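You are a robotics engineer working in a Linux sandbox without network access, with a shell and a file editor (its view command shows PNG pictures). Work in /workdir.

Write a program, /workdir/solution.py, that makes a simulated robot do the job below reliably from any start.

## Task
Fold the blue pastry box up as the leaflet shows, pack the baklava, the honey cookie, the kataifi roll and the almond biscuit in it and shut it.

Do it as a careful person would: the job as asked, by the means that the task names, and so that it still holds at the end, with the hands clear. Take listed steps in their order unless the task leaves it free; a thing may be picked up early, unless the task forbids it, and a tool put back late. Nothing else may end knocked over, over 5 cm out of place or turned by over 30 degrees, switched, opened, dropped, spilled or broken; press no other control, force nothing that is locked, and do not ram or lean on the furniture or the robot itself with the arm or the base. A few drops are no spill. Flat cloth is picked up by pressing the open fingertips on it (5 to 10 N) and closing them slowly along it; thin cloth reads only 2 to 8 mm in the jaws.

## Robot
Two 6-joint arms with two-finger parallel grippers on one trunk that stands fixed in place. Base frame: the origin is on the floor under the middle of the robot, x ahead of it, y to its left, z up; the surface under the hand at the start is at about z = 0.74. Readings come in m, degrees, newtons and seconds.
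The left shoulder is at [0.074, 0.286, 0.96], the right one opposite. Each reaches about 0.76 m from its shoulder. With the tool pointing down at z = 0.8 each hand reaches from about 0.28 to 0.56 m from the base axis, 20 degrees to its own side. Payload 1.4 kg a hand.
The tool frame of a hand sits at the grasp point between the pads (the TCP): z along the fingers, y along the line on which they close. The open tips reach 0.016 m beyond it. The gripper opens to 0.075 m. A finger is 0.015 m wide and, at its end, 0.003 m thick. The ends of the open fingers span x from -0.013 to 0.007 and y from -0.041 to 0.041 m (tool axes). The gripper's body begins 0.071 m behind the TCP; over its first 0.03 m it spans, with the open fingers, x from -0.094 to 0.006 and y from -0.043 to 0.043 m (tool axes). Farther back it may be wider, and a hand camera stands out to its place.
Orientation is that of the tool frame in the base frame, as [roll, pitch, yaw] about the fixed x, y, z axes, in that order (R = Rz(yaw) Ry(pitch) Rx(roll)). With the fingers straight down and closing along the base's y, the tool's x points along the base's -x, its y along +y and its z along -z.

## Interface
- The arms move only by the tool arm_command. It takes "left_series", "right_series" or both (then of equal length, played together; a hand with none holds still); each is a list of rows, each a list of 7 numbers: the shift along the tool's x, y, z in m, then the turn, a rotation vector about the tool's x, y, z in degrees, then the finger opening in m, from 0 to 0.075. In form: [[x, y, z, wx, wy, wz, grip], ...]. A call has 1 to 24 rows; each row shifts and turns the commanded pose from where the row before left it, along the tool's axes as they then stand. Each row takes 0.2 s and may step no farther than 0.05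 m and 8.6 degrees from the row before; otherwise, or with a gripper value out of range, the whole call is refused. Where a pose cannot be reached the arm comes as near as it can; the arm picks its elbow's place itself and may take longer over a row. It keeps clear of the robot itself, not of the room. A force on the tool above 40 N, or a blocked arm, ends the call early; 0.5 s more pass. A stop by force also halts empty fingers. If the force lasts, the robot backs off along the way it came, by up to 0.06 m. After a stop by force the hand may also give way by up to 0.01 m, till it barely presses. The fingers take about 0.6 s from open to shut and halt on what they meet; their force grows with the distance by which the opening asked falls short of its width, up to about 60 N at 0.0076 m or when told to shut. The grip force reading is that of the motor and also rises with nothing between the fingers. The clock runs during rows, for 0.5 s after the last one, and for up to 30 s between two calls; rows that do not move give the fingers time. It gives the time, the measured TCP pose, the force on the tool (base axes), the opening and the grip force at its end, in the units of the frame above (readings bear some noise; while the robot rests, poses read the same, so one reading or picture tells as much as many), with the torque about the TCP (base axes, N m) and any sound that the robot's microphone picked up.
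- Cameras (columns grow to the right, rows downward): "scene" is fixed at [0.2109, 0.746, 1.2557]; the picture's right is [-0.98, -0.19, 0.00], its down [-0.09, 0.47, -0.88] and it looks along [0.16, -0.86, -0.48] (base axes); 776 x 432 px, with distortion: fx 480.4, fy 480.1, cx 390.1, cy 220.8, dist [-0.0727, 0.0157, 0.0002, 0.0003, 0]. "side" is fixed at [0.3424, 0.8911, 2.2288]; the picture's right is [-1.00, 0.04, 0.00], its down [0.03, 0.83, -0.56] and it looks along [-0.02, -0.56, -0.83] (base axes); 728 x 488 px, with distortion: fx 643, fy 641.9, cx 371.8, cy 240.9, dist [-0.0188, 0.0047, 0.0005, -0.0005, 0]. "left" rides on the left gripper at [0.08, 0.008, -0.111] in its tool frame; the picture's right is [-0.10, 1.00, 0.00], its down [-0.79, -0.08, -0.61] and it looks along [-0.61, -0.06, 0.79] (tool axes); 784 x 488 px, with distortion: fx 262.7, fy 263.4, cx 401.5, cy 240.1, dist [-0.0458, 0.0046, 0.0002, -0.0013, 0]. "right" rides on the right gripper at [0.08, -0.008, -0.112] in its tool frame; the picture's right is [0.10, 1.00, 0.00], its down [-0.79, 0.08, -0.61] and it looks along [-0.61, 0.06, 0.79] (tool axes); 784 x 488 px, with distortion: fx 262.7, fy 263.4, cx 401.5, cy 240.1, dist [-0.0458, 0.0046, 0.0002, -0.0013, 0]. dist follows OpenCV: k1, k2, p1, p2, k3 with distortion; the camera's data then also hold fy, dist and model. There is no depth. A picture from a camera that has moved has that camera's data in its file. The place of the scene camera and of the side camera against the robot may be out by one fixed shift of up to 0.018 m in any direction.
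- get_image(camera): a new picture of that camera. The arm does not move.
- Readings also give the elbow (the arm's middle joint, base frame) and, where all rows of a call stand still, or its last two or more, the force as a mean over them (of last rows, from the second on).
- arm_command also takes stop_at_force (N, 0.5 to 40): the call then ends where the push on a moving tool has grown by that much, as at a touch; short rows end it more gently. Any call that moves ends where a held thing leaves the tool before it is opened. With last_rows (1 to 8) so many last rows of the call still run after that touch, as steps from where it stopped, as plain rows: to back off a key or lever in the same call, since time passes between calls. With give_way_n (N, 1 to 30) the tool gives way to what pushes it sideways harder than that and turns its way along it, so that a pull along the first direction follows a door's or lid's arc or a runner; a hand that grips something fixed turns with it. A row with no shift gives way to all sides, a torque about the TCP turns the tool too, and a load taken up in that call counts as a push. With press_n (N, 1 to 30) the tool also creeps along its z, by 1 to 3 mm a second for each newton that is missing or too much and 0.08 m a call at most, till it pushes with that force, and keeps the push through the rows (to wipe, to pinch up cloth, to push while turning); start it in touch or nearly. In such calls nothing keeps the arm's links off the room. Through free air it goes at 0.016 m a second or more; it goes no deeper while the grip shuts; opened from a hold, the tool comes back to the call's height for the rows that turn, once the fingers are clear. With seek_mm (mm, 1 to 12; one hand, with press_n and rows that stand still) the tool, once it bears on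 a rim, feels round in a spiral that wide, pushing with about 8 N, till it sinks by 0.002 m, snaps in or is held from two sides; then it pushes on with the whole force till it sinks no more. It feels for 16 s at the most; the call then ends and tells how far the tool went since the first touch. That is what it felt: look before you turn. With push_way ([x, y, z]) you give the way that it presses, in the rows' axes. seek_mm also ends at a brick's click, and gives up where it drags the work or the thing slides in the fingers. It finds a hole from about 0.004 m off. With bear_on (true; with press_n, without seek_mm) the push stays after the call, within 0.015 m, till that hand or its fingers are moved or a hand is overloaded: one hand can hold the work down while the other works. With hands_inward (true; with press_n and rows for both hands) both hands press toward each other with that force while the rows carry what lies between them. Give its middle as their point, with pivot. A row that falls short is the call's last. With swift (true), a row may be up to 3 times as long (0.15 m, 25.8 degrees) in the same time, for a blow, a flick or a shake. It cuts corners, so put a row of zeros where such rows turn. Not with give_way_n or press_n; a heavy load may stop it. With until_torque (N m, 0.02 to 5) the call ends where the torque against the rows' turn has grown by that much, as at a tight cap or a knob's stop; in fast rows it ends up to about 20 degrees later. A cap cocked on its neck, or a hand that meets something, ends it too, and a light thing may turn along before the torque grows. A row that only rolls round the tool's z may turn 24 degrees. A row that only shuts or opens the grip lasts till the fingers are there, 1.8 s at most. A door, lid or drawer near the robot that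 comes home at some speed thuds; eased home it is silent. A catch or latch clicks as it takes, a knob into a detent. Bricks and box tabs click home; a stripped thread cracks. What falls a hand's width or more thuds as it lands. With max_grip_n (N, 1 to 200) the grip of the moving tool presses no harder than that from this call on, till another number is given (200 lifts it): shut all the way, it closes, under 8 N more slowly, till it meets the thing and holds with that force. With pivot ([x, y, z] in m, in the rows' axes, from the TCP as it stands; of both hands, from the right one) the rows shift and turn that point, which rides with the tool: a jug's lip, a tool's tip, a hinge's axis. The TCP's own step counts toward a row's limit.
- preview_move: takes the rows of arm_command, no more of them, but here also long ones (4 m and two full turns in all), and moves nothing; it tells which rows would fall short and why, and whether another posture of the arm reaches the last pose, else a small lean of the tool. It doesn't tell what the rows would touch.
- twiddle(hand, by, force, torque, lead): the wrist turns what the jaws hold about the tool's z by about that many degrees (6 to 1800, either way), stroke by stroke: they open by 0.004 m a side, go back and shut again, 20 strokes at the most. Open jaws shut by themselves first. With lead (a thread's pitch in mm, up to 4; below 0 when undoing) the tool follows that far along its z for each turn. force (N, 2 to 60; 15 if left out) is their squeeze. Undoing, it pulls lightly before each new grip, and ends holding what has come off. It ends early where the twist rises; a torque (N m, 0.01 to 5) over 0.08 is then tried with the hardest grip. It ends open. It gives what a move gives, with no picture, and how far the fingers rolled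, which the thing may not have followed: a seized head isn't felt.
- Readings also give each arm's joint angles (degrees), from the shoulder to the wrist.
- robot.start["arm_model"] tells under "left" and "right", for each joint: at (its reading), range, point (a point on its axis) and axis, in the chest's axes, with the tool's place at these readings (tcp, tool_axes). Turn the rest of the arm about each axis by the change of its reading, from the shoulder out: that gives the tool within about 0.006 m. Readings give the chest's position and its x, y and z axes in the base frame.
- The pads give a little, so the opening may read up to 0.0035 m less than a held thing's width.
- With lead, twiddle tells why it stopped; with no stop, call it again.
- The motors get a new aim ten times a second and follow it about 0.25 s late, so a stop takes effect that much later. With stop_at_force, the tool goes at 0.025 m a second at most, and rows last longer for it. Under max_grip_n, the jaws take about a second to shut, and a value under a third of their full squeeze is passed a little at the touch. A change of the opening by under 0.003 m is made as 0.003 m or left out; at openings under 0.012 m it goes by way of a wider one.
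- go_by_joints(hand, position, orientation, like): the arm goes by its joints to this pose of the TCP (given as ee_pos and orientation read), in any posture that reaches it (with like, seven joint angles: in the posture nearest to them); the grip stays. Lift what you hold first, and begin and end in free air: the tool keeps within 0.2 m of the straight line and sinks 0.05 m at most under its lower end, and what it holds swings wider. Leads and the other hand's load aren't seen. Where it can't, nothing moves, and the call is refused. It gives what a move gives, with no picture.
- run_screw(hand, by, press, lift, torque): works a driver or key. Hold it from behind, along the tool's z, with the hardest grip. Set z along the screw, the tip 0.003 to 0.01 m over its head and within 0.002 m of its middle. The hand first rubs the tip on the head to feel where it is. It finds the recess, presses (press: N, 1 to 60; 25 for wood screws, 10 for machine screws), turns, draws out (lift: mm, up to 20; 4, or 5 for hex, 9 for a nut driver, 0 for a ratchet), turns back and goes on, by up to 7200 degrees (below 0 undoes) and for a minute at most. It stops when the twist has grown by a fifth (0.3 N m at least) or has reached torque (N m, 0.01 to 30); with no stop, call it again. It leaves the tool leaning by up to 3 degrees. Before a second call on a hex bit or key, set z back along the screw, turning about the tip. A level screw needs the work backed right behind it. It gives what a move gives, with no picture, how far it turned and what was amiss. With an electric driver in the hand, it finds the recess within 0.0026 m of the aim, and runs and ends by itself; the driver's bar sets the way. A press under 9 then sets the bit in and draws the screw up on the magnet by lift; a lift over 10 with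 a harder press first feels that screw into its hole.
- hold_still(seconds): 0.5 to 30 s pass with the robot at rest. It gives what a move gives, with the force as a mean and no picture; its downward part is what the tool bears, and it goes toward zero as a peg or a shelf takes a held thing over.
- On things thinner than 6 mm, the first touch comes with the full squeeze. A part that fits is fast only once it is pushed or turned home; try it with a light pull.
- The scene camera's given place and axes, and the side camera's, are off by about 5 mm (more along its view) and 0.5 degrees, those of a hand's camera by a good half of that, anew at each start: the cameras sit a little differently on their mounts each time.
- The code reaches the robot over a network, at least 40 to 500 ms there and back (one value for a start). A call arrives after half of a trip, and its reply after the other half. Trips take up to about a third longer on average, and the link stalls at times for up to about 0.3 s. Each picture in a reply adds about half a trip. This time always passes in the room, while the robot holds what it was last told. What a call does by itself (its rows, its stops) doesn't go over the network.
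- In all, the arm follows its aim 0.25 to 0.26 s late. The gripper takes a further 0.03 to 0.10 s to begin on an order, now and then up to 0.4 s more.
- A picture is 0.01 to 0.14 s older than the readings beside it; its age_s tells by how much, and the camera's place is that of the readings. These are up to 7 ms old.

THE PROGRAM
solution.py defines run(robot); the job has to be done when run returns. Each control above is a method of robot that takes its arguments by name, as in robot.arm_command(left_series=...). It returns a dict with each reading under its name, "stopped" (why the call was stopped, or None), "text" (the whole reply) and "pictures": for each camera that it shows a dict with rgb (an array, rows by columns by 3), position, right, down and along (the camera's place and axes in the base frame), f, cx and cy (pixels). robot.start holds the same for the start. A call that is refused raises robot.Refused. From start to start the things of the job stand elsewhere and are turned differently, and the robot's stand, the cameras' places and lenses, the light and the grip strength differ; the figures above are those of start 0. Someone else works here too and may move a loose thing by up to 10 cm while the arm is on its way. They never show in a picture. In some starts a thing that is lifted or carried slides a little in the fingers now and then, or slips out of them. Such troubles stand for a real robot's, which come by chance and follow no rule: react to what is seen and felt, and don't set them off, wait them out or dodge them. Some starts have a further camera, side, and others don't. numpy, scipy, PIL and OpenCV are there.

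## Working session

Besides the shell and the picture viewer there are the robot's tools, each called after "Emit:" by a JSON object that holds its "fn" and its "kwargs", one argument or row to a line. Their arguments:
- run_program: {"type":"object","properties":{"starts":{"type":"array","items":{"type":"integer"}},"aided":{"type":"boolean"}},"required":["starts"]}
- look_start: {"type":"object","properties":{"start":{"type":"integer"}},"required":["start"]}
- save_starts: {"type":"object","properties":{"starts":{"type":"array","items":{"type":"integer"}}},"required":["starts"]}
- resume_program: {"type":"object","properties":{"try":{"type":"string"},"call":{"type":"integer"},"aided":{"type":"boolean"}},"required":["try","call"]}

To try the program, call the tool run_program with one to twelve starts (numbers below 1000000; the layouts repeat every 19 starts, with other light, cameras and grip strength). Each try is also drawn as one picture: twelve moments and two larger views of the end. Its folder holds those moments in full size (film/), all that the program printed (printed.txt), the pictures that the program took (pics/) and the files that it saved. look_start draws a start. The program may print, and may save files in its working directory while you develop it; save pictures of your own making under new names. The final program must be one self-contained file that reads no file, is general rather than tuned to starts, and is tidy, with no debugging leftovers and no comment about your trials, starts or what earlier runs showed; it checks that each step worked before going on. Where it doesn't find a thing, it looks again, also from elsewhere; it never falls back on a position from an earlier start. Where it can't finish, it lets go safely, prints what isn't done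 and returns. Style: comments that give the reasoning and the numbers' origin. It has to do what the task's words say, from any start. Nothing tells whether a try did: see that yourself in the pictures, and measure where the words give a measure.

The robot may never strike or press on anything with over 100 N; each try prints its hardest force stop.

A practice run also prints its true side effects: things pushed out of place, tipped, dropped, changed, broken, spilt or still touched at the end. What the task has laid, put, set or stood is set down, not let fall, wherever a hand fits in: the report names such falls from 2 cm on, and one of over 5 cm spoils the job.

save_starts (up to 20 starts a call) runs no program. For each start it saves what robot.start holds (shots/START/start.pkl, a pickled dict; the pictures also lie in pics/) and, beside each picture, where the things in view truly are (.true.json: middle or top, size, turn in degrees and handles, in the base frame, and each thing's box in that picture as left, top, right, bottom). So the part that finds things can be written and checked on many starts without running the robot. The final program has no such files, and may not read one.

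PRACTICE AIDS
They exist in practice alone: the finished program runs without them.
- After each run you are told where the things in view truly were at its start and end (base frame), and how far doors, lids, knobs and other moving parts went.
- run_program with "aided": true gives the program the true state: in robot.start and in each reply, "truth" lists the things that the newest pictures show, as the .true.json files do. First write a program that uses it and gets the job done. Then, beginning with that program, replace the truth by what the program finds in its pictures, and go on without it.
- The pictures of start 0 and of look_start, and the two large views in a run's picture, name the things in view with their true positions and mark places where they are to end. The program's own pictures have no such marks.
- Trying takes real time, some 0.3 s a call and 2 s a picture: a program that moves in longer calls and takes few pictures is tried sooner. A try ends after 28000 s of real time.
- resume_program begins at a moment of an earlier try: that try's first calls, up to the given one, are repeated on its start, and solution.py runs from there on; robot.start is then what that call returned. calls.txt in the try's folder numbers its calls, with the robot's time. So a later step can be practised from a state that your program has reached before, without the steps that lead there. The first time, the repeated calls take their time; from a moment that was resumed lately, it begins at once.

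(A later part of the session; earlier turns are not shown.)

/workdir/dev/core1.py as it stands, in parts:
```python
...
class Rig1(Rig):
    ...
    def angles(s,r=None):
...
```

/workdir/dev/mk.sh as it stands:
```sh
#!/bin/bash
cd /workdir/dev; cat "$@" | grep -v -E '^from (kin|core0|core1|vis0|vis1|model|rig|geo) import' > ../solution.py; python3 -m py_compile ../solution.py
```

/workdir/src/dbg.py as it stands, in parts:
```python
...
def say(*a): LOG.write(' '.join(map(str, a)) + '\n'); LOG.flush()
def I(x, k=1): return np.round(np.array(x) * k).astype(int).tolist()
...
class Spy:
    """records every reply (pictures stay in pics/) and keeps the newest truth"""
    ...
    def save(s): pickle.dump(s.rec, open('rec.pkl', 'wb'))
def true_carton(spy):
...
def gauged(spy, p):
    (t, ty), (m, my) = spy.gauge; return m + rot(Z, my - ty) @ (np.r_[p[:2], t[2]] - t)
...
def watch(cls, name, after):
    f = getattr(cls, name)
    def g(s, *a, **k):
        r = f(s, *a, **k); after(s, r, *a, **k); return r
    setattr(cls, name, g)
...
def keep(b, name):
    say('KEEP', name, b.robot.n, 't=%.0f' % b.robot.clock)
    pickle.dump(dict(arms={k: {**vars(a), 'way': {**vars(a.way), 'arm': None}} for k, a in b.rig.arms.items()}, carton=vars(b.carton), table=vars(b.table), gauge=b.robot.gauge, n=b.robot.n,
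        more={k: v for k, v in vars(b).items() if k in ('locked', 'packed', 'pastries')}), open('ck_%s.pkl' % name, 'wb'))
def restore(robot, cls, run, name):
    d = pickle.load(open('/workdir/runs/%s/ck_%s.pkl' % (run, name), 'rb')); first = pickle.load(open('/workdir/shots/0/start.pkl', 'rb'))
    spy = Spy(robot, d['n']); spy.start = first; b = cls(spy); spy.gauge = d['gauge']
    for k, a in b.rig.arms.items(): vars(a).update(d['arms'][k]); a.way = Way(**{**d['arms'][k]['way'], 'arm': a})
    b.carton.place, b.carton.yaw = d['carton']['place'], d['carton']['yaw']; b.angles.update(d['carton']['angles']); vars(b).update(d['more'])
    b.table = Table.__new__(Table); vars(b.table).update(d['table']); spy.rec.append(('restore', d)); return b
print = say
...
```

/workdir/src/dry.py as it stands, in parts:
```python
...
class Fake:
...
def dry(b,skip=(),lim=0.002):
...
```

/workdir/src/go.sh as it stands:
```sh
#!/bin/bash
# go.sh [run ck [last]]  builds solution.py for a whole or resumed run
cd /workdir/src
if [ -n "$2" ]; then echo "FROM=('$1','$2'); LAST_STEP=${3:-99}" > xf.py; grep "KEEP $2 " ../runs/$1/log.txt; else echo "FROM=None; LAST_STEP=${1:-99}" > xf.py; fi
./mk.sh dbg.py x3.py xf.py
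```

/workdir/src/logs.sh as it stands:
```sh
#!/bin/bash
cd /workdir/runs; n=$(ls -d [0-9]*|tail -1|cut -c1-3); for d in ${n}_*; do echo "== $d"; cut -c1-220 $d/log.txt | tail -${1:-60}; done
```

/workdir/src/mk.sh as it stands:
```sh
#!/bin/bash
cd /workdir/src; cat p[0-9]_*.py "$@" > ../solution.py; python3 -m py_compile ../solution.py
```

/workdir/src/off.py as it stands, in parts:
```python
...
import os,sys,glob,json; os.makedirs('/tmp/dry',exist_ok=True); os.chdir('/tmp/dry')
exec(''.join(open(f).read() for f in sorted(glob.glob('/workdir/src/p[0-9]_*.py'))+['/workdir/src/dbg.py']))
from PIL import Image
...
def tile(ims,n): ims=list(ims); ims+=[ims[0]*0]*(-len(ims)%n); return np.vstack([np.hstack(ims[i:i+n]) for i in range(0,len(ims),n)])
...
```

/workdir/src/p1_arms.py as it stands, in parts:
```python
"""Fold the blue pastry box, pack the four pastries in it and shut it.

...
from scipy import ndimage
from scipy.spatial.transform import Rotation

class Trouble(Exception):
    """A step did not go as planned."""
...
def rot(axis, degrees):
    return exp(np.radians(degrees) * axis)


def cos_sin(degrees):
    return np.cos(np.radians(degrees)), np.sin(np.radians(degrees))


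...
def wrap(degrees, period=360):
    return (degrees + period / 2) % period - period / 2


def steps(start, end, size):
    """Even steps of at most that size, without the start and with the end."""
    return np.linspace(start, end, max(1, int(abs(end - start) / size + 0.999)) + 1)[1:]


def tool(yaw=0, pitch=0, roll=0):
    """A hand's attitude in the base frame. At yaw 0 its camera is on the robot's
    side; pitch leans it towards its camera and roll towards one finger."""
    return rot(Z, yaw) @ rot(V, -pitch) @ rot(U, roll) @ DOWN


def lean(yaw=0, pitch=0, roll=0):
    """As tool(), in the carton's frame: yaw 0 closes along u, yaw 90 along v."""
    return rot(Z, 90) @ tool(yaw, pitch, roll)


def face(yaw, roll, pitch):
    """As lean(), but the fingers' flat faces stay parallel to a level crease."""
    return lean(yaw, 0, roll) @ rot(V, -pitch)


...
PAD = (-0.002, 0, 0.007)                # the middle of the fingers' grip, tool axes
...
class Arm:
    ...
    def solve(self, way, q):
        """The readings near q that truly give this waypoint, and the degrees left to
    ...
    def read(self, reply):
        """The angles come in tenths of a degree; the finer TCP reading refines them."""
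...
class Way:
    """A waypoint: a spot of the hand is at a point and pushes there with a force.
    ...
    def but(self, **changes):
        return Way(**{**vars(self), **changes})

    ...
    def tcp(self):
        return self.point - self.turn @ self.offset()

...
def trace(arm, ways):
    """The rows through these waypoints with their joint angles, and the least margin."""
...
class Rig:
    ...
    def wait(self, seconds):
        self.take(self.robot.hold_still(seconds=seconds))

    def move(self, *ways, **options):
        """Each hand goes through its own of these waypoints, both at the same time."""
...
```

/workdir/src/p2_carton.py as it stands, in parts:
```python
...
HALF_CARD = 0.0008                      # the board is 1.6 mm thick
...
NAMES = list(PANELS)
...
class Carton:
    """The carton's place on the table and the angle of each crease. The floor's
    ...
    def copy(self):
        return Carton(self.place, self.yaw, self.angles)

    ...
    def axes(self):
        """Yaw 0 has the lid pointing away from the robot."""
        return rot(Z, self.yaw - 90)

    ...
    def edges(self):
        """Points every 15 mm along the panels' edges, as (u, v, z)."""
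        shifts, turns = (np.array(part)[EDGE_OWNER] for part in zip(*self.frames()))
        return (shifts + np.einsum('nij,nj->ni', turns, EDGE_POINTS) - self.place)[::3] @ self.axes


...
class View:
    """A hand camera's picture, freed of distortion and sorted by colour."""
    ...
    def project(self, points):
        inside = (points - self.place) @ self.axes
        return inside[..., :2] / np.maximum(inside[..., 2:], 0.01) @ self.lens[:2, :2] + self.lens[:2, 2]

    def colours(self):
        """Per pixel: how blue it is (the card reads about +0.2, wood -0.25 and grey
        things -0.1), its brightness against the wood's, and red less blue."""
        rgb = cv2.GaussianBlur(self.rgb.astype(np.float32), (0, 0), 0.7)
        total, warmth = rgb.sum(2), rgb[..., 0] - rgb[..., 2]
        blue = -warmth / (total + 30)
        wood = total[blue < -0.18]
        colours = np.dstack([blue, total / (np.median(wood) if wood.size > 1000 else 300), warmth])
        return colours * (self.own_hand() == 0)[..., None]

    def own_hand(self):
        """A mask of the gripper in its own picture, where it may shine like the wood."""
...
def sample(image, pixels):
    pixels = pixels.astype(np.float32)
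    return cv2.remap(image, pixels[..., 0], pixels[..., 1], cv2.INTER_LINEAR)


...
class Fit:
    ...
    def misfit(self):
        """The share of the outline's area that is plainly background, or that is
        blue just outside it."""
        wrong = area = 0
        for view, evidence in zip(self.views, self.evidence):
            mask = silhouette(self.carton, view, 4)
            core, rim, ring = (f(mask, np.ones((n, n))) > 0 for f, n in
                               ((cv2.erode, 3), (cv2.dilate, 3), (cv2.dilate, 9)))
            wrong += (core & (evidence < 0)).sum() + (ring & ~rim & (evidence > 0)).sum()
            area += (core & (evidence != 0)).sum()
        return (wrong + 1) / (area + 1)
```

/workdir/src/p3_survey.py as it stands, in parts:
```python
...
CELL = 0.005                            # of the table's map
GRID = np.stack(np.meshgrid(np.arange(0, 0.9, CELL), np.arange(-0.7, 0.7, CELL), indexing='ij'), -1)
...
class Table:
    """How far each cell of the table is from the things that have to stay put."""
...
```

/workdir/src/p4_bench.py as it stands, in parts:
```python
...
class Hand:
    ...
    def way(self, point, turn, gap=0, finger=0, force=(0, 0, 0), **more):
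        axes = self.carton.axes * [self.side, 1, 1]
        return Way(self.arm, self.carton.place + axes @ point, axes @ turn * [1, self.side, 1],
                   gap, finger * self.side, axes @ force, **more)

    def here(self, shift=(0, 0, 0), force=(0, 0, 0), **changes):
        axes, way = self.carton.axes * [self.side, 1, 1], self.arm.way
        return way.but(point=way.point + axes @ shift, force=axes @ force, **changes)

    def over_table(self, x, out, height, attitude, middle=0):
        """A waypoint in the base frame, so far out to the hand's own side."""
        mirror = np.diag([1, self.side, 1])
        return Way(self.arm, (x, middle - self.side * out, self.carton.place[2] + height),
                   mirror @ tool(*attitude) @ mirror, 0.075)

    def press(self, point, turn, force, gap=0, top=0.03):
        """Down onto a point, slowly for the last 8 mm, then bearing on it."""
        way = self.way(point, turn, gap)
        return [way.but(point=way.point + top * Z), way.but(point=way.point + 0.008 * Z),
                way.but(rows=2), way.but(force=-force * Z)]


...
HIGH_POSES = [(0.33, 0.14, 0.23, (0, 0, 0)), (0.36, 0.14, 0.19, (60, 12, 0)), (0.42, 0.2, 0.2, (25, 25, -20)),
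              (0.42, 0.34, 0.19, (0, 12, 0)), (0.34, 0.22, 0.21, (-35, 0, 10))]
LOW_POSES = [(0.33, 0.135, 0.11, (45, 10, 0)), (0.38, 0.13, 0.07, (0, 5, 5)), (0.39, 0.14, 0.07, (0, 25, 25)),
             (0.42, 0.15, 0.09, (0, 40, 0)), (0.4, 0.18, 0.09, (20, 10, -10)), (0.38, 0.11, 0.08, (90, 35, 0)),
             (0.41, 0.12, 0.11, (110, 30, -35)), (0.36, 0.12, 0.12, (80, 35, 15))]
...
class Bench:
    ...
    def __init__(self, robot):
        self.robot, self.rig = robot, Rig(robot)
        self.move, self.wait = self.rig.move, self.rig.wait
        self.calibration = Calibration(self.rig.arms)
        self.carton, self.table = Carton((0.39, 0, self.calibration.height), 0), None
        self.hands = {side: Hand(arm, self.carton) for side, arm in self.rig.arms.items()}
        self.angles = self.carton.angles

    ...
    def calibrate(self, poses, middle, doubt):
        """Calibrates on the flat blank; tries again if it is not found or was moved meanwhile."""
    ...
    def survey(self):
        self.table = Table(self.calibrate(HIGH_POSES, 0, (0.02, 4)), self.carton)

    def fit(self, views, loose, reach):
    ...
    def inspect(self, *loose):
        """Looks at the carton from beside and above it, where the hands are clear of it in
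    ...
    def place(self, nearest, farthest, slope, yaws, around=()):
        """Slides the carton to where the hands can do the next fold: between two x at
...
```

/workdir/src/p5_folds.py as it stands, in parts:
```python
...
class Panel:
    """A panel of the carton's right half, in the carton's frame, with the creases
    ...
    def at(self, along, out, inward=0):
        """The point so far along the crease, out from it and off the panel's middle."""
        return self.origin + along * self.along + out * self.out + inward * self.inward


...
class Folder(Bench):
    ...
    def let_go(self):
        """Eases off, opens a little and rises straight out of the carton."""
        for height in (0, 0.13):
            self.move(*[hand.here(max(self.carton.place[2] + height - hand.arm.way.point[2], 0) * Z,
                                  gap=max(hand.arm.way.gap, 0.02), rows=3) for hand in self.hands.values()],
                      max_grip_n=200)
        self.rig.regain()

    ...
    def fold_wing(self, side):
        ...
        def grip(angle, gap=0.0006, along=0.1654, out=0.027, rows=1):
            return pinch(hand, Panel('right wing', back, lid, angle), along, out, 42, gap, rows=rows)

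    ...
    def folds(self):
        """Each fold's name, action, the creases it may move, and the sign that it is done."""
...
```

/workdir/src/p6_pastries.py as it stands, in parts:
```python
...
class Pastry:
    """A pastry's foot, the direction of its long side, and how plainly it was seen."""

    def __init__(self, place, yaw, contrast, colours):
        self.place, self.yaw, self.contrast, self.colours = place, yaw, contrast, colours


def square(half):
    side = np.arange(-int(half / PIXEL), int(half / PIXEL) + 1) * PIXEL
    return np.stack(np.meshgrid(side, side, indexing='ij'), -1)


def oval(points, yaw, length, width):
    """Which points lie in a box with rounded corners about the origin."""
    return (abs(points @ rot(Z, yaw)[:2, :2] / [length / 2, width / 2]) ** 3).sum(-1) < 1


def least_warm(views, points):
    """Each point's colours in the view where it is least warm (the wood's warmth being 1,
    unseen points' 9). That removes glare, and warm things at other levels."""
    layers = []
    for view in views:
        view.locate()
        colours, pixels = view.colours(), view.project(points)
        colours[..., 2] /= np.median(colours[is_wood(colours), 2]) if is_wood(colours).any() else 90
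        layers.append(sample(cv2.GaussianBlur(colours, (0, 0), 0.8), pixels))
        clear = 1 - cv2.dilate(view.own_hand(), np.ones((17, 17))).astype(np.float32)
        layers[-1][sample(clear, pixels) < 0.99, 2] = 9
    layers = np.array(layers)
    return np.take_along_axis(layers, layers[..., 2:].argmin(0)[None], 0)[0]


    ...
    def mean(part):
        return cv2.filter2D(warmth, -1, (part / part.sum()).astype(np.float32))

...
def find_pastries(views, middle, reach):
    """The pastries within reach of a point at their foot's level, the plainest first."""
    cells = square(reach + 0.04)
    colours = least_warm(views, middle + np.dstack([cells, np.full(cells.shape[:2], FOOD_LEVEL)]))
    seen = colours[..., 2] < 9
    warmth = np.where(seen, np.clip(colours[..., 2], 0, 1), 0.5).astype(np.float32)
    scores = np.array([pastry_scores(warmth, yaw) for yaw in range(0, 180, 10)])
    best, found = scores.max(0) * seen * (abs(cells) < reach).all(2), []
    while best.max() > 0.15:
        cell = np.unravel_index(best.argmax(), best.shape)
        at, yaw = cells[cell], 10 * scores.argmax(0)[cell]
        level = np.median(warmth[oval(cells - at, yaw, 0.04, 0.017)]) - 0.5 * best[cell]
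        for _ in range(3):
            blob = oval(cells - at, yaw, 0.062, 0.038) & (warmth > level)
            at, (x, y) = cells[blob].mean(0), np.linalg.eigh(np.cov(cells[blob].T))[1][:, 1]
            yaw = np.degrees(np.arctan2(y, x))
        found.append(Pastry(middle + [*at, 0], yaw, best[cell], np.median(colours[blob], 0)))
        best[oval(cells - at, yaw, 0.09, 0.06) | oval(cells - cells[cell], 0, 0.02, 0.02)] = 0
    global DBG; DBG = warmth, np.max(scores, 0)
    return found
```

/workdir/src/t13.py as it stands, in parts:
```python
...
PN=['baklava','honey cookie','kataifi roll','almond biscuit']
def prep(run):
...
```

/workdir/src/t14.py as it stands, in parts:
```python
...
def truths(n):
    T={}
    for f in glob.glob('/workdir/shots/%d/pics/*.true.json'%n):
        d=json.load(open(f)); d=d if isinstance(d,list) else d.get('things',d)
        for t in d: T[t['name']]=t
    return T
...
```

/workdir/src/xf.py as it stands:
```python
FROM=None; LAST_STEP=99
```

View /workdir/v/a.png

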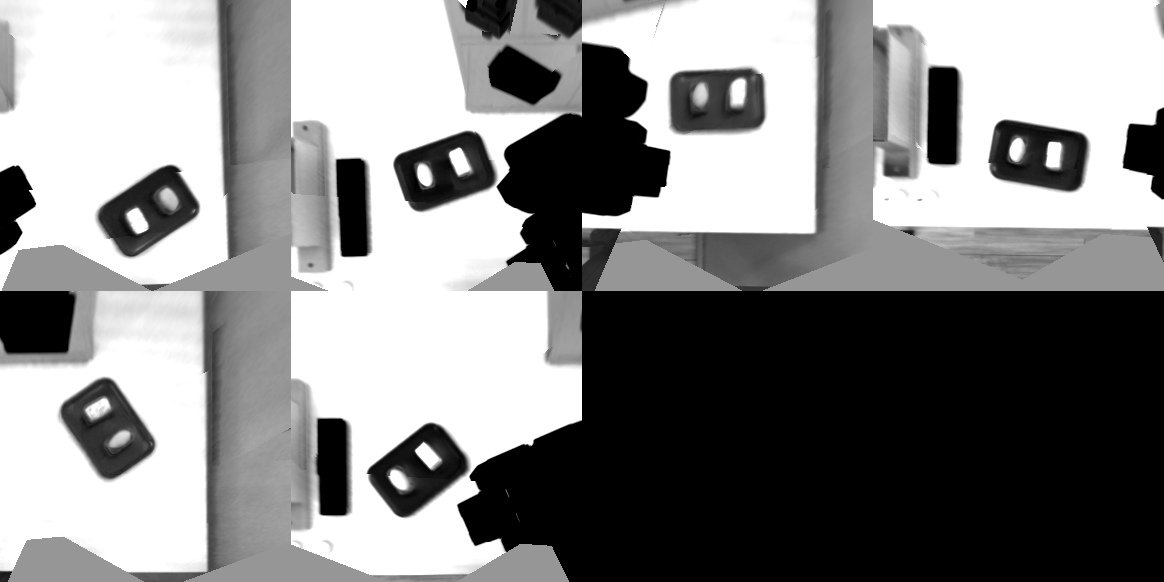

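```bash
cd /workdir/src && cat > /tmp/t.py <<'E'
exec(open('/workdir/src/t13.py').read().split("if __name__=='__main__':\n  ims")[0])
for run in('084_start4','084_start18','084_start6'):
    b,views,spy,T,dy=prep(run)
    for n in PN:
        c=gauged(spy,T[15][n]['centre'])+[0,0,0.026]; o=[]
        for v in views[:10]:
            if v.arm.side*c[1]<0:
                px=v.project(c+np.dstack([square(0.006),np.zeros((7,7))]))
                if (abs(px/[784,488]-0.5)<0.49).all() and not sample(v.own_hand(),px).any():
                    r,g,bl=np.median(sample(v.rgb,px).reshape(-1,3),0); o.append('%.2f'%((r-g)/(r-bl)))
        print(run,n,o)
E
python3 /tmp/t.py
```

```text
084_start4 baklava ['0.46', '0.45', '0.44']
084_start4 honey cookie ['0.60', '0.61']
084_start4 kataifi roll ['0.35', '0.39']
084_start4 almond biscuit ['0.38', '0.37']
084_start18 baklava ['0.47', '0.46', '0.48']
084_start18 honey cookie ['0.64', '0.63']
084_start18 kataifi roll ['0.52', '0.50', '0.47', '0.47']
084_start18 almond biscuit ['0.49', '0.52', '0.51', '0.51']
084_start6 baklava ['0.46', '0.43']
084_start6 honey cookie ['0.61', '0.62']
084_start6 kataifi roll ['0.44', '0.49', '0.50', '0.46']
084_start6 almond biscuit ['0.41', '0.40']
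```

```bash
cd /workdir/src && python3 - <<'E'
s=open('p2_carton.py').read()
s=s.replace('''        things -0.1), its brightness against the wood's, and red less blue."""''','''        things -0.1), its brightness against the wood's, red less blue, red less green."""''')
s=s.replace("wood.size > 1000 else 300), warmth])","wood.size > 1000 else 300), warmth, rgb[..., 0] - rgb[..., 1]])")
open('p2_carton.py','w').write(s)
s=open('p6_pastries.py').read()
s=s.replace("colours[..., 2] /= np.median","colours[..., 2:] /= np.median").replace("layers[..., 2:].argmin(0)","layers[..., 2:3].argmin(0)")
s=s.replace('''        found.append(Pastry(middle + [*at, 0], yaw, best[cell], np.median(colours[blob], 0)))
''','''        # A strip of bare table between two things goes on beyond a pastry's size.
        leak = (warmth > level)[oval(cells - at, yaw, 0.072, 0.048) & ~oval(cells - at, yaw, 0.064, 0.04)].mean()
        found.append(Pastry(middle + [*at, 0], yaw, best[cell] * (1 - min(leak, 0.7)), np.median(colours[blob], 0)))
''').replace('''    global DBG; DBG = warmth, np.max(scores, 0)
    return found''','''    return sorted(found, key=lambda pastry: -pastry.contrast)''')
s=s.replace('''        self.place, self.yaw, self.contrast, self.colours = place, yaw, contrast, colours
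''','''        self.place, self.yaw, self.contrast = place, yaw, contrast
        self.paleness, self.brightness, self.redness = colours[0], colours[1], colours[3] / max(colours[2], 0.1)
        self.doubted = self.packed = False

    def distance(self, other):
        return np.linalg.norm((self.place - other.place)[:2])
''')
open('p6_pastries.py','w').write(s)
s=open('p4_bench.py').read()
s=s.replace('''        self.table = Table(self.calibrate(HIGH_POSES, 0, (0.02, 4)), self.carton)
''','''        self.overview = self.calibrate(HIGH_POSES, 0, (0.02, 4))
        self.table = Table(self.overview, self.carton)
        self.place(0.3, 0.41, 0.004, (-5, 20))
        self.calibrate(LOW_POSES, self.carton.place[1], (0.006, 1.2))
''').replace("self.carton, self.table = Carton((0.39, 0, self.calibration.height), 0), None","self.carton, self.table, self.overview = Carton((0.39, 0, self.calibration.height), 0), None, []")
open('p4_bench.py','w').write(s)
s=open('p1_arms.py').read()
s=s.replace("from scipy.spatial.transform","from scipy.spatial.distance import cdist\nfrom scipy.spatial.transform")
open('p1_arms.py','w').write(s)
E
cat > p7_pack.py <<'E'


# ------------------------------------------------------- packing and shutting

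PASTRIES = ['baklava', 'honey cookie', 'kataifi roll', 'almond biscuit']
DISH_LEVEL = 0.005                      # a dish's well, above the table
GRIP_LEVEL = 0.018                      # the pads above a pastry's foot: the tips then clear the dish
SOFT_GRIP = 4                           # food dents from 7 N on

# Each hand's places (u, v) in the box. The row is staggered, so that a finger never
# has to go into the 7 mm between two pastries. The further two are the other hand's.
SLOTS = [(0.022, 0.02), (0.061, -0.014), (-0.022, 0.02), (-0.061, -0.014)]

# Balls that cover a hand behind its fingers: their middles in tool axes, and radii.
HULL = np.array([(0.09, 0, -0.12, 0.028), (0.04, 0, -0.125, 0.02), (-0.044, 0, -0.12, 0.035), (-0.044, 0, -0.19, 0.04)]
                + [(x, y, -0.07, 0.02) for x in (-0.08, -0.005) for y in (-0.035, 0.035)])


class Packer(Folder):
    """Finds the pastries, sets them in the box and shuts it."""

    def __init__(self, robot):
        super().__init__(robot)
        self.pastries, self.filled, self.fixtures = {}, [], None

    def list_pastries(self):
        """Takes the four plainest on both sides of the box, and tells them by colour."""
        views, level = self.overview, self.carton.place[2] + DISH_LEVEL
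        for out in (0.34, 0.42, None):
            found = sorted((pastry for side in (1, -1) for pastry in find_pastries(
                [view for view in views if view.arm.side == side], np.array([0.44, -0.39 * side, level]), 0.26)),
                key=lambda pastry: -pastry.contrast)[:4]
            if len(found) == 4 and found[3].contrast > 0.27:
                break
            if not out:
                raise Trouble('there are not four pastries in sight')
            views = self.views([(0.33, out, 0.2, (0, 0, 0)), (0.43, out, 0.19, (55, 10, 0)), (0.47, out, 0.19, (-25, 15, 0))])
        rims = GRID[(self.table.room < 0) & (self.table.room > -1.5 * CELL) & (GRID[..., 0] > 0.2)]
        self.fixtures = rims[cdist(rims, [pastry.place[:2] for pastry in found]).min(1) > 0.11]    # not the dishes
        for index, mark in ((3, 'paleness'), (1, 'redness'), (0, 'brightness'), (2, 'contrast')):
            self.pastries[PASTRIES[index]] = found.pop(np.argmax([getattr(pastry, mark) for pastry in found]))

    def hazard(self, ways):
        """Zero if these waypoints keep clear of joint limits, the robot's trunk and
        shoulder, the carton, and things that may be tall; else the more, the worse."""
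        path, margin = trace(ways[0].arm, ways)
        balls = np.vstack([way.tcp() + HULL[:, :3] @ way.turn.T for way, _ in path])
        (x, y, z), radii = balls.T, np.tile(HULL[:, 3], len(path))
        room = np.min([np.hypot(np.maximum(x - 0.152, 0), np.maximum(z - 0.85, 0)), np.hypot(x - 0.074, abs(y) - 0.286) - 0.06,
                       cdist(balls, self.carton.place + self.carton.edges() @ self.carton.axes.T).min(1)], 0) - radii
        beside = cdist(balls[:, :2], self.fixtures).min(1, initial=1) + 0.25 * (z - self.carton.place[2]) - radii
        return 0.2 * max(2 - margin, 0) + 300 * max(0.008 - room.min(), 0) + np.clip(20 * (0.015 - beside.min()), 0, 0.6)

    def seek(self, hand, pastry):
        """Looks for a pastry from three sides, up to 13 cm around its last place.
        Tells whether it has moved."""
        x, out, views = pastry.place[0], np.clip(-hand.side * pastry.place[1], 0.1, 0.44), []
        self.move(hand.here(max(self.carton.place[2] + 0.15 - hand.arm.way.point[2], 0) * Z))
        for yaw in (-30, 15, 65):
            poses = [hand.over_table(max(x - short, 0.3), out, 0.17, (yaw, pitch, 0))
                     for short, pitch in ((0, 0), (0.04, 8), (0.08, 20), (0.14, 25), (0.2, 25), (-0.06, -12))]
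            self.move(poses[np.argmin([self.hazard([pose]) + 0.1 * i for i, pose in enumerate(poses)])])
            views.append(View(self.robot, hand.arm))
        others = [other for other in self.pastries.values() if other is not pastry]
        found = [seen for seen in find_pastries(views, pastry.place, 0.13)
                 if min(map(seen.distance, others)) > 0.02 and abs(seen.paleness - pastry.paleness) < 0.12]
        if not found:
            raise Trouble('a pastry is not to be seen')
        moved, pastry.place, pastry.yaw = pastry.distance(found[0]) > 0.007, found[0].place, found[0].yaw
        return moved

    def plan_grip(self, hand, pastry):
        """The waypoints beside the box, above the pastry and on its long sides, and the
        hand's pitch. The jaws turn a pastry that lies up to 25 degrees askew in them."""
        u = ((pastry.place - self.carton.place) @ self.carton.axes)[0]
        level = self.carton.place[2] + (0.063 if abs(u) > 0.17 else 0.09)      # over its neighbour, or over the walls
        near = [(other.place - pastry.place + along * rot(Z, other.yaw) @ U) @ rot(Z, pastry.yaw)
                for other in self.pastries.values() if other is not pastry for along in (-0.012, 0, 0.012)]
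        # The neighbour is 16 mm thick about those points, and a finger needs 8 mm.
        gap = np.clip(2 * (min([abs(y) for x, y, _ in near if abs(x) < 0.03] + [1]) - 0.024), 0.044, 0.056)
        plans = []
        for yaw, twist, pitch in itertools.product((0, 180), (0, -25, 25), (28, 20, 36, 10, 0)):
            grip = Way(hand.arm, pastry.place + GRIP_LEVEL * Z, tool(pastry.yaw + yaw + twist, pitch), gap, spot=PAD, rows=2)
            ways = [hand.way((0.17, -0.015, level - self.carton.place[2]), lean(0, max(pitch, 22)), gap, spot=PAD),
                    grip.but(point=np.r_[grip.point[:2], level], rows=1), grip]
            plans.append((self.hazard(ways[1:]) + 0.025 * (abs(twist) + abs(pitch - 28)), ways, pitch))
        return min(plans, key=lambda plan: plan[0])[1:]

    def reach_for(self, hand, pastry):
        """Brings the open hand above the pastry and sees that it is still there. That last
        look is along the pastry, so it can only better the aim sideways."""
        for attempt in range(4):
            settled = pastry.doubted and not self.seek(hand, pastry) and attempt > 0
            pastry.doubted = True
            self.move(hand.way((0.19, -0.015, 0.13), lean(0, 25), 0.056, spot=PAD))
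            (beside, above, grip), pitch = self.plan_grip(hand, pastry)
            self.move(above.but(point=above.point + 0.02 * Z), above)
            for seen in find_pastries([View(self.robot, hand.arm)], pastry.place, 0.025)[:1]:
                if seen.distance(pastry) < 0.011:
                    across = grip.turn[:, 1]
                    grip.point, settled = grip.point + 0.7 * across * (across @ (seen.place - pastry.place)), True
            if settled:
                return beside, above, grip, pitch
        raise Trouble('the pastry does not stay where it is seen')

    def pack(self, name):
        """Carries a pastry low over the table, should it slip, and sets it down in the box."""
        self.place(0.355, 0.42, 0, (-8, 8))
        if not self.pastries:
            self.list_pastries()
        pastry = self.pastries[name]
        hand = self.hands[1 if pastry.place[1] < self.carton.place[1] else -1]
        arm, (u, v) = hand.arm, next((u, v) for u, v in SLOTS if (hand.side * u, v) not in self.filled)
        beside, above, grip, pitch = self.reach_for(hand, pastry)
        self.move(grip.but(point=grip.point + 0.012 * Z, rows=1), grip, max_grip_n=SOFT_GRIP)
        self.move(grip.but(gap=0, rows=1), grip.but(gap=0))

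        def over(z, share=1, rows=1):   # the hand leans away from the lid, and a little from the end wall
            return hand.way((u, share * v, z), face(0, -4 * (u > 0.04), max(pitch, 22)), spot=PAD, rows=rows)

        # It is let go 3 mm above the floor, so as never to be pressed on it.
        down = 2 * HALF_CARD + GRIP_LEVEL + 0.003 + 0.024 * cos_sin(max(22 - pitch, 0))[1]
        above, beside, self.rig.carrying = above.but(gap=0), beside.but(gap=0), True
        try:
            for leg in ([], [above.but(rows=3)], [beside], [hand.way((0.15, -0.015, 0.092), lean(0, max(pitch, 22)), spot=PAD),
                                                            over(0.092, 0), over(0.06, 0.3), over(0.05), over(down, rows=4)]):
                if leg:
                    self.move(*leg)
                if not 0.02 < arm.width < 0.043:
                    raise Trouble('the %s is not in the fingers' % name)
        except Trouble:
            if 0.02 < arm.width < 0.043:
                self.move(hand.here(max(above.point[2] - arm.way.point[2], 0) * Z, gap=0), above, grip.but(gap=0, rows=3))
            raise
        finally:
            pastry.place[:2], self.rig.carrying = arm.way.point[:2], False
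            gap = np.clip(arm.width + 0.007, 0.036, 0.075)
            self.move(hand.here(gap=gap), hand.here(gap=gap, rows=2), hand.here(0.03 * Z, gap=gap, rows=3))
        self.move(hand.here(0.05 * Z), hand.way((u, -0.015, 0.15), lean(0, 10), 0.075))
        pastry.yaw = self.carton.yaw
        if any(seen.distance(pastry) < 0.016 for seen in find_pastries([View(self.robot, arm)], pastry.place, 0.025)):
            pastry.packed = True
            self.filled.append((hand.side * u, v))

    def shut_lid(self):
        """The right hand's rear finger swings the lid forward. Its front finger then bends
        the tuck flap in and steers it behind the front wall, and the rear one presses the
        lid home. The left hand holds the box by the top of its end wall."""
        self.place(0.355, 0.41, 0, (-5, 5))
        right, left, half = self.right, self.left, 44

        def on_lid(lid, out, roll, push, gap=0.075, off=HALF_CARD, rise=0, rows=1):
            top = Panel('lid', 90, lid)
            return right.way(top.at(-0.01, out, -off) + rise * Z, face(90, roll, 30), gap, -1, push * top.inward, rows=rows)

        def on_tuck(lid, tuck, roll, share, play, out=0.032):
            """With the force that balances the moments of both creases."""
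            top, flap = Panel('lid', 90, lid), Panel('tuck', 90, lid, tuck)
            point = flap.at(-0.01, out, -0.001)
            force = np.linalg.solve([np.cross(U, point - panel.origin)[1:] for panel in (top, flap)],
                                    [0.07, share * np.interp(tuck, [55, 65, 108], [0, 0.022, 0.072])])
            gap = ((point - flap.origin) @ top.inward + play) / cos_sin(lid + roll)[0]
            return right.way(point, face(90, roll, 30), gap, 1, (0, *force))

        start = min(self.angles['lid'], half)
        self.move(left.way((0.15, -0.04, 0.11), lean(45, 35), 0.02), left.way((0.12, 0, 0.09), face(0, 35, 30)),
                  *left.press((0.0995, 0, 0.053), face(0, 35, 30), 9, top=0.012))
        self.move(right.way((0.12, 0, 0.22), lean(70, 30), 0.075), on_lid(start, 0.095, -5, 0, off=0.022, rise=0.07),
                  on_lid(start, 0.095, -5, 0, off=0.022))
        self.move(*[on_lid(lid, 0.09, np.interp(lid, [0, half], [-5, 18]), 0.9) for lid in steps(start, half, 9)],
                  on_lid(half, 0.09, 18, 0.9, 0.043, rows=4), on_lid(half, 0.09, 18, 0.9, 0.043), max_grip_n=10)
        self.move(*[on_tuck(half, tuck, np.interp(tuck, [61, 115], [4, -20]), 1, 0.003) for tuck in steps(55, 115, 9)])
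        self.move(*[on_tuck(lid, 115, np.interp(lid, [half, 66], [-20, -32]), 0.2, 0.001) for lid in steps(half, 62, 6)])
        self.move(on_tuck(66, 115, -32, 0.2, 0.001), on_tuck(71, 112, -28, 0.2, 0.001, 0.028))
        self.move(on_lid(73, 0.078, -8, 1, 0.036, rows=3), on_lid(82, 0.078, 0, 1.5, 0.05, rows=3),
                  on_lid(90, 0.078, 0, 2, 0.05, rows=2), on_lid(90, 0.078, 0, 5, 0.05, rows=2))
        self.wait(3)
        self.angles.update({'lid': 89, 'tuck': 90, 'left wing': 90, 'right wing': 90})

    def jobs(self):
        packing = [('pack the ' + name, partial(self.pack, name), ['lid'],
                    lambda name=name: name in self.pastries and self.pastries[name].packed) for name in PASTRIES]
        return self.folds() + packing + [('shut the lid', self.shut_lid, ['lid'], lambda: self.angles['lid'] > 84)]


def run(robot):
    packer = Packer(robot)
    left = packer.jobs()
    try:
        packer.survey()
        while left:
            packer.attempt(*left[0][1:])
            left.pop(0)
        print('The box is folded, packed and shut.')
    except (Trouble, robot.Refused) as trouble:
        print('Gave up: %s. Not done: %s.' % (trouble, ', '.join(name for name, *_ in left)))
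        try:
            packer.let_go()
        except (Trouble, robot.Refused) as trouble:
            print('The hands could not be lifted clear: %s.' % trouble)
E
cat > x3.py <<'E'
def go(b,first=0,last=99):
    for i,(name,action,loose,done) in enumerate(b.jobs()):
        if first<=i<=last: keep(b,str(i)); say('#',name); b.attempt(action,loose,done)
    keep(b,str(min(last,i)+1))
def run(robot):
    b=restore(robot,Packer,*FROM) if FROM else Packer(Spy(robot))
    try:
        if not FROM: b.survey()
        elif not b.overview: b.overview=b.views(HIGH_POSES[1:]); b.inspect()
        go(b,int(FROM[1]) if FROM else 0,LAST_STEP)
    except Exception: say(traceback.format_exc()[-500:])
    finally: b.robot.save()
E
python3 - <<'E'
s=open('/workdir/src/dbg.py').read()
s=s.replace("('locked', 'packed', 'pastries')","('locked', 'filled', 'pastries', 'fixtures')")
s=s.replace("more={k: v for k, v in vars(b).items() if k in","more={k: {n: vars(p) for n, p in v.items()} if k == 'pastries' else v for k, v in vars(b).items() if k in")
s=s.replace("    b.table = Table.__new__","    b.pastries = {n: (lambda p: (vars(p).update(v), p)[1])(Pastry.__new__(Pastry)) for n, v in b.pastries.items()}; b.overview = [None] * len(b.pastries)\n    b.table = Table.__new__")
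s+='''SPY = [None]
_fp = find_pastries
def find_pastries(views, middle, reach):
    found = _fp(views, middle, reach); spy = SPY[0]; out = []
    for p in found[:4]:
        d = [(np.linalg.norm((p.place - gauged(spy, spy.truth[n]['centre']))[:2]), n) for n in PASTRIES if n in spy.truth and spy.gauge]
        e, n = min(d) if d else (1, '')
        out.append('%s %s %d' % (n[:3], I((p.place - gauged(spy, spy.truth[n]['centre']))[:2], 1e3), wrap(p.yaw - spy.truth[n]['yaw'] - spy.gauge[1][1] + spy.gauge[0][1], 180)) if e < 0.03 else '?%s %d' % (I(p.place[:2], 1e3), p.yaw))
        out[-1] += ' c%.2f' % p.contrast
    say(' find%d' % len(views), spy.n, ' | '.join(out)); return found
_init = Spy.__init__
def init(s, *a): _init(s, *a); SPY[0] = s
Spy.__init__ = init
watch(Packer, 'plan_grip', lambda b, r, hand, p: say(' plan', I(p.place[:2], 1e3), 'yaw', round(wrap(p.yaw, 180)), 'tool', round(np.degrees(np.arctan2(-r[0][2].turn[0, 1], r[0][2].turn[1, 1]))), 'pitch', r[1], 'gap', I(r[0][2].gap, 1e3), 'haz %.2f' % b.hazard(r[0][1:])))
watch(Packer, 'list_pastries', lambda b, r: say(' listed', *['%s %s' % (n[:3], I(p.place[:2], 1e3)) for n, p in b.pastries.items()]))
def on_pack(b, r, name):
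    t, T = b.robot.truth.get(name), true_carton(b.robot)
    if t: say(' in box', name, I((t['centre'] - T.place) @ T.axes, 1e3), round(wrap(t['yaw'] - T.yaw, 180)), t.get('tilt', ''))
watch(Packer, 'pack', on_pack)
'''
open('/workdir/src/dbg.py','w').write(s)
E
cat > t15.py <<'E'
exec(open('/workdir/src/t14.py').read().split("if __name__=='__main__':\n  b=")[0])
FOLDED={**{n:90 for n in NAMES if n!='floor'},'lid':-29,'tuck':61,'left wing':98,'right wing':98}
import builtins
for n in map(int,sys.argv[2:]):
    b=Packer(Spy(Fake(18))); dry(b,lim=0.003,skip=('fl','rfe','lfe','rbe','lbe')); b.place=lambda *a:None; b.carton.place[0]=float(sys.argv[1]); b.angles.update(FOLDED); b.inspect()
    T=truths(n); b.fixtures=np.zeros((0,2))
    b.pastries={k:Pastry(np.r_[T[k]['centre'][:2],0.745],T[k]['yaw'],0.8,np.ones(4)) for k in PN}
    find_pastries=lambda v,m,r:[Pastry(m.copy(),0,1,np.ones(4))]
    pl=b.rig.play
    def play(paths,*a):
        r=pl(paths,*a)
        for arm in paths: arm.width=max(arm.width,0.031)
        return r
    b.rig.play=play
    for name,action,loose,done in b.jobs()[9:13+(n==18)]: print('#',n,name); t0=time.time(); b.attempt(action,loose,done)
    print(time.time()-t0)
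print(''.join(l for l in open('log.txt') if 'plan' in l or 'Tro' in l))
E
python3 t15.py 0.39 18 1
```

```text
# 18 pack the baklava
pack:1613 (5): l:tu 2 f-1_3 0;
# 18 pack the honey cookie
# 18 pack the kataifi roll
pack:1613 (5): r:tu 2 f-1_3 0;
# 18 pack the almond biscuit
# 18 shut the lid
shut_lid:1644 (14): r:tu -4 f-1_1 0;
let_go:1062 (3): cmd 35 f-1_4 body 2;
let_go:1062 (3): cmd 34 f-1_4 body 0;
1.3086047172546387
# 1 pack the baklava
pack:1613 (5): l:tu 2 f-1_3 0;
# 1 pack the honey cookie
# 1 pack the kataifi roll
pack:1589 (3): slabr 24 f1_3 slab 0;
pack:1613 (4): r:tu -1 f-1_4 0;
# 1 pack the almond biscuit
pack:1589 (3): slabcamr 8 cam slab 2;
pack:1590 (3): slabcamr 8 cam slab 0;
pack:1612 (6): r:rw -1 f-1_4 0;
1.3850955963134766
 plan [404, 317] yaw -5 tool -5 pitch 28 gap 56 haz 0.00
 plan [416, 392] yaw -12 tool -12 pitch 28 gap 56 haz 0.00
 plan [540, -393] yaw -2 tool -2 pitch 28 gap 56 haz 0.00
 plan [536, -318] yaw 5 tool 5 pitch 28 gap 56 haz 0.00
 plan [353, 498] yaw -65 tool 115 pitch 28 gap 56 haz 0.00
 plan [282, 470] yaw -72 tool 108 pitch 28 gap 56 haz 0.00
 plan [235, -262] yaw 28 tool 53 pitch 0 gap 56 haz 0.00
 plan [276, -326] yaw 35 tool 35 pitch 10 gap 56 haz 0.00
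```

```bash
cd /workdir/src && sed -i 's/self.move(hand.here(0.05 \* Z), hand.way((u, -0.015, 0.15), lean(0, 10), 0.075))/self.move(hand.here((0, -0.02 - v, 0.04)), hand.way((u, -0.02, 0.15), lean(0, 10), 0.075))/' p7_pack.py && ./go.sh 084_start6 9 && sed -n 1644p ../solution.py | cut -c1-100
```

```text
KEEP 9 323 t=547
        self.move(*[on_lid(lid, 0.09, np.interp(lid, [0, half], [-5, 18]), 0.9) for lid in steps(sta
```

Emit:
{"fn": "resume_program", "kwargs": {
  "try": "084_start6",
  "call": 323,
  "aided": true
}}

```text
start 6: the program ran to its end; ended at 593 s after 37 calls; force stops 0; side effects: none; picture: runs/085_start6/film.png
truly, at the start (base frame, m): blue pastry box middle [0.348, 0.141, 0.741], turned 113.0 degrees; baklava middle [0.407, 0.396, 0.759], turned 42.0 degrees; blue pastry box inside top [0.344, 0.14, 0.742], turned 113.0 degrees; honey cookie middle [0.36, 0.456, 0.759], turned 35.0 degrees; kataifi roll middle [0.497, -0.289, 0.759], turned 119.0 degrees; almond biscuit middle [0.434, -0.332, 0.759], turned 126.0 degrees; blue pastry box right front ear middle [0.371, 0.283, 0.741], turned to -0.0 degrees (shut 90.0, open 0.0); blue pastry box right outer wall middle [0.298, 0.257, 0.741], turned to 0.0 degrees (shut 90.0, open 0.0); blue pastry box right wall top middle [0.288, 0.282, 0.741], turned to 0.0 degrees (shut 90.0, open 0.0); blue pastry box right inner wall middle [0.277, 0.307, 0.741], turned to 0.0 degrees (shut 90.0, open 0.0); blue pastry box front wall middle [0.42, 0.172, 0.741], turned to 0.0 degrees (shut 90.0, open 0.0); blue pastry box right back ear middle [0.229, 0.222, 0.741], turned to 0.0 degrees (shut 90.0, open 0.0); blue pastry box back wall middle [0.276, 0.11, 0.741],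 turned to -0.0 degrees (shut 90.0, open 0.0); oblong sweet dish middle [0.383, 0.426, 0.745], turned 38.0 degrees; blue pastry box right lid wing middle [0.159, 0.181, 0.741], turned to 0.0 degrees (shut 90.0, open 0.0); blue pastry box lid middle [0.205, 0.08, 0.741], turned to -0.0 degrees (shut 90.0, open 0.0)
truly, at the end (base frame, m): blue pastry box middle [0.399, -0.002, 0.741], turned -88.0 degrees; baklava middle [0.415, 0.019, 0.756], turned 1.0 degrees; blue pastry box inside top [0.403, -0.001, 0.742], turned -88.0 degrees; honey cookie middle [0.36, 0.456, 0.759], turned 35.0 degrees; kataifi roll middle [0.497, -0.289, 0.759], turned 119.0 degrees; almond biscuit middle [0.434, -0.332, 0.759], turned 126.0 degrees; blue pastry box left lid wing middle [0.463, 0.091, 0.847], turned to 98.5 degrees (shut 90.0, open 0.0); blue pastry box right lid wing middle [0.47, -0.089, 0.847], turned to 98.8 degrees (shut 90.0, open 0.0); blue pastry box left wall top middle [0.395, 0.097, 0.791], turned to 90.0 degrees (shut 90.0, open 0.0); blue pastry box right wall top middle [0.403, -0.1, 0.791], turned to 90.1 degrees (shut 90.0, open 0.0); blue pastry box left outer wall middle [0.395, 0.099, 0.766], turned to 89.5 degrees (shut 90.0, open 0.0); blue pastry box left front ear middle [0.365, 0.096, 0.765], turned to 89.5 degrees (shut 90.0, open 0.0); blue pastry box right outer wall middle [0.403, -0.103, 0.766], turned to 89.4 degrees (shut 90.0, open 0.0); blue pastry box left inner wall middle [0.395, 0.094, 0.766], turned to 89.6 degrees (shut 90.0, open 0.0); blue pastry box right inner wall middle [0.403, -0.097, 0.766], turned to 89.1 degrees (shut 90.0, open 0.0); blue pastry box left back ear middle [0.426, 0.098, 0.765], turned to 89.5 degrees (shut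 90.0, open 0.0)
truly, parts that move: blue pastry box right front ear turns from 90 (shut) to 0 (open) degrees: -0 at the start, -18.6 to 172 on the way, 89.5 at the end; blue pastry box right outer wall turns from 90 (shut) to 0 (open) degrees: 0 at the start, 0 to 90.5 on the way, 89.4 at the end; blue pastry box right wall top turns from 90 (shut) to 0 (open) degrees: 0 at the start, -0.4 to 101.6 on the way, 90.1 at the end; blue pastry box right inner wall turns from 90 (shut) to 0 (open) degrees: 0 at the start, 0 to 104.1 on the way, 89.1 at the end; blue pastry box front wall turns from 90 (shut) to 0 (open) degrees: 0 at the start, 0 to 145.9 on the way, 89.6 at the end; blue pastry box right back ear turns from 90 (shut) to 0 (open) degrees: 0 at the start, 0 to 172 on the way, 89.5 at the end; blue pastry box back wall turns from 90 (shut) to 0 (open) degrees: -0 at the start, -0.2 to 90.4 on the way, 89.2 at the end; blue pastry box right lid wing turns from 90 (shut) to 0 (open) degrees: 0 at the start, -0.4 to 172 on the way, 98.8 at the end
```

```bash
cd /workdir/src && ./logs.sh 70
```

```text
== 085_start6
 look4 341 m818/11 at [394, -2] 2.4 err [1, 0] 0.0  fr90 ba88 li-29 tu58 ro89/89 rt88/90 ri90/89 rfe97/90 rbe99 rw97/99 lo89/90 lt89/90 li90/90 lfe96/90 lbe98 lw96/98
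KEEP 9 341 t=564
# pack the baklava
 find4 341 kat [0, 2] 4 c0.66 | alm [3, 3] 0 c0.45
 find4 341 bak [3, -4] -1 c0.85 | hon [0, -3] 5 c0.69 | ?[364, 530] -177 c0.12
 listed alm [432, -329] hon [352, 454] bak [402, 393] kat [492, -287]
 plan [402, 393] yaw 41 tool 41 pitch 28 gap 56 haz 0.00
 find1 344 bak [4, 3] -1 c0.44
 find1 352 bak [1, -1] 0 c0.91
 in box baklava [-20, 17, 16] -1 0
 NOFIT4 360 m840/49 at [394, -2] 2.4 err [1, 0] 0.0  rfe97/90 lfe96/90
 NOFIT4 360 m841/49 at [394, -2] 2.4 err [1, 0] 0.0  rfe97/90 lfe96/90
 NOFIT4 360 m841/49 at [394, -2] 2.4 err [1, 0] 0.0  rfe97/90 lfe96/90
^^^^^^^^^^^^^^^^^^^^^^^^^^^^^^
  File "solution.py", line 1777, in go
    if first<=i<=last: keep(b,str(i)); say('#',name); b.attempt(action,loose,done)
                                                      ~~~~~~~~~^^^^^^^^^^^^^^^^^^^
  File "solution.py", line 1390, in attempt
    self.inspect(*loose)
    ~~~~~~~~~~~~^^^^^^^^
  File "solution.py", line 943, in inspect
    raise Trouble('the carton is not where or as it should be')
<run_path>.Trouble: the carton is not where or as it should be
```

```bash
cd /workdir/src && python3 - <<'E'
s=open('p2_carton.py').read()
s=s.replace('''        blue just outside it."""
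        wrong = area = 0
''','''        blue just outside it. Once all is folded, pastries may lie inside."""
        wrong = area = 0
        food = self.carton.place + np.array(list(itertools.product((-0.09, 0.09), (-0.05, 0.05), (0, 0.033)))) @ self.carton.axes.T
''').replace('''            wrong += (core & (evidence < 0)).sum()''','''            if self.carton.angles['tuck'] > 45:
                core &= cv2.fillConvexPoly(0 * mask, cv2.convexHull((view.project(food) / 4).astype(np.int32)), 1) == 0
            wrong += (core & (evidence < 0)).sum()''')
open('p2_carton.py','w').write(s)
E
./go.sh 084_start6 9
```

```text
KEEP 9 323 t=547
```

Emit:
{"fn": "resume_program", "kwargs": {
  "try": "084_start6",
  "call": 323,
  "aided": true
}}

```text
start 6: the program ran to its end; ended at 716 s after 111 calls; force stops 0; side effects: none; picture: runs/086_start6/film.png
truly, at the start (base frame, m): blue pastry box middle [0.348, 0.141, 0.741], turned 113.0 degrees; baklava middle [0.407, 0.396, 0.759], turned 42.0 degrees; blue pastry box inside top [0.344, 0.14, 0.742], turned 113.0 degrees; honey cookie middle [0.36, 0.456, 0.759], turned 35.0 degrees; kataifi roll middle [0.497, -0.289, 0.759], turned 119.0 degrees; almond biscuit middle [0.434, -0.332, 0.759], turned 126.0 degrees; blue pastry box right front ear middle [0.371, 0.283, 0.741], turned to -0.0 degrees (shut 90.0, open 0.0); blue pastry box right outer wall middle [0.298, 0.257, 0.741], turned to 0.0 degrees (shut 90.0, open 0.0); blue pastry box right wall top middle [0.288, 0.282, 0.741], turned to 0.0 degrees (shut 90.0, open 0.0); blue pastry box right inner wall middle [0.277, 0.307, 0.741], turned to 0.0 degrees (shut 90.0, open 0.0); blue pastry box front wall middle [0.42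, 0.172, 0.741], turned to 0.0 degrees (shut 90.0, open 0.0); blue pastry box right back ear middle [0.229, 0.222, 0.741], turned to 0.0 degrees (shut 90.0, open 0.0); blue pastry box back wall middle [0.276, 0.11, 0.741], turned to -0.0 degrees (shut 90.0, open 0.0); oblong sweet dish middle [0.383, 0.426, 0.745], turned 38.0 degrees; blue pastry box right lid wing middle [0.159, 0.181, 0.741], turned to 0.0 degrees (shut 90.0, open 0.0); blue pastry box lid middle [0.205, 0.08, 0.741], turned to -0.0 degrees (shut 90.0, open 0.0)
truly, at the end (base frame, m): blue pastry box middle [0.399, -0.002, 0.741], turned -88.0 degrees; baklava middle [0.415, 0.019, 0.756], turned 2.0 degrees; blue pastry box inside top [0.403, -0.002, 0.742], turned -88.0 degrees; honey cookie middle [0.384, 0.059, 0.756], turned 3.0 degrees; blue pastry box left wall top middle [0.395, 0.097, 0.791], turned to 89.8 degrees (shut 90.0, open 0.0); blue pastry box right wall top middle [0.403, -0.1, 0.791], turned to 90.1 degrees (shut 90.0, open 0.0); blue pastry box left outer wall middle [0.395, 0.099, 0.766], turned to 89.5 degrees (shut 90.0, open 0.0); blue pastry box left lid wing middle [0.394, 0.088, 0.771], turned to 98.4 degrees (shut 90.0, open 0.0); blue pastry box left inner wall middle [0.395, 0.094, 0.767], turned to 89.3 degrees (shut 90.0, open 0.0); blue pastry box right outer wall middle [0.403, -0.103, 0.766], turned to 89.5 degrees (shut 90.0, open 0.0); blue pastry box right lid wing middle [0.401, -0.091, 0.771], turned to 98.7 degrees (shut 90.0, open 0.0); blue pastry box right inner wall middle [0.402, -0.097, 0.766], turned to 89.1 degrees (shut 90.0, open 0.0); blue pastry box lid middle [0.399, -0.002, 0.789], turned to 90.8 degrees (shut 90.0, open 0.0); oblong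 sweet dish middle [0.466, -0.311, 0.745], turned 124.0 degrees; blue pastry box front wall middle [0.345, -0.004, 0.766], turned to 89.0 degrees (shut 90.0, open 0.0); blue pastry box tuck flap middle [0.347, -0.004, 0.765], turned to 88.8 degrees (shut 90.0, open 0.0)
truly, parts that move: blue pastry box right front ear turns from 90 (shut) to 0 (open) degrees: -0 at the start, -0 to -0 on the way, -0 at the end; blue pastry box right outer wall turns from 90 (shut) to 0 (open) degrees: 0 at the start, 0 to 89.5 on the way, 89.5 at the end; blue pastry box right wall top turns from 90 (shut) to 0 (open) degrees: 0 at the start, 0 to 90.1 on the way, 90.1 at the end; blue pastry box right inner wall turns from 90 (shut) to 0 (open) degrees: 0 at the start, 0 to 89.1 on the way, 89.1 at the end; blue pastry box front wall turns from 90 (shut) to 0 (open) degrees: 0 at the start, 0 to 89.6 on the way, 89 at the end; blue pastry box right back ear turns from 90 (shut) to 0 (open) degrees: 0 at the start, 0 to 89.5 on the way, 89.5 at the end; blue pastry box back wall turns from 90 (shut) to 0 (open) degrees: -0 at the start, -0 to 91.5 on the way, 91.5 at the end; blue pastry box right lid wing turns from 90 (shut) to 0 (open) degrees: 0 at the start, 0 to 98.8 on the way, 98.7 at the end
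```

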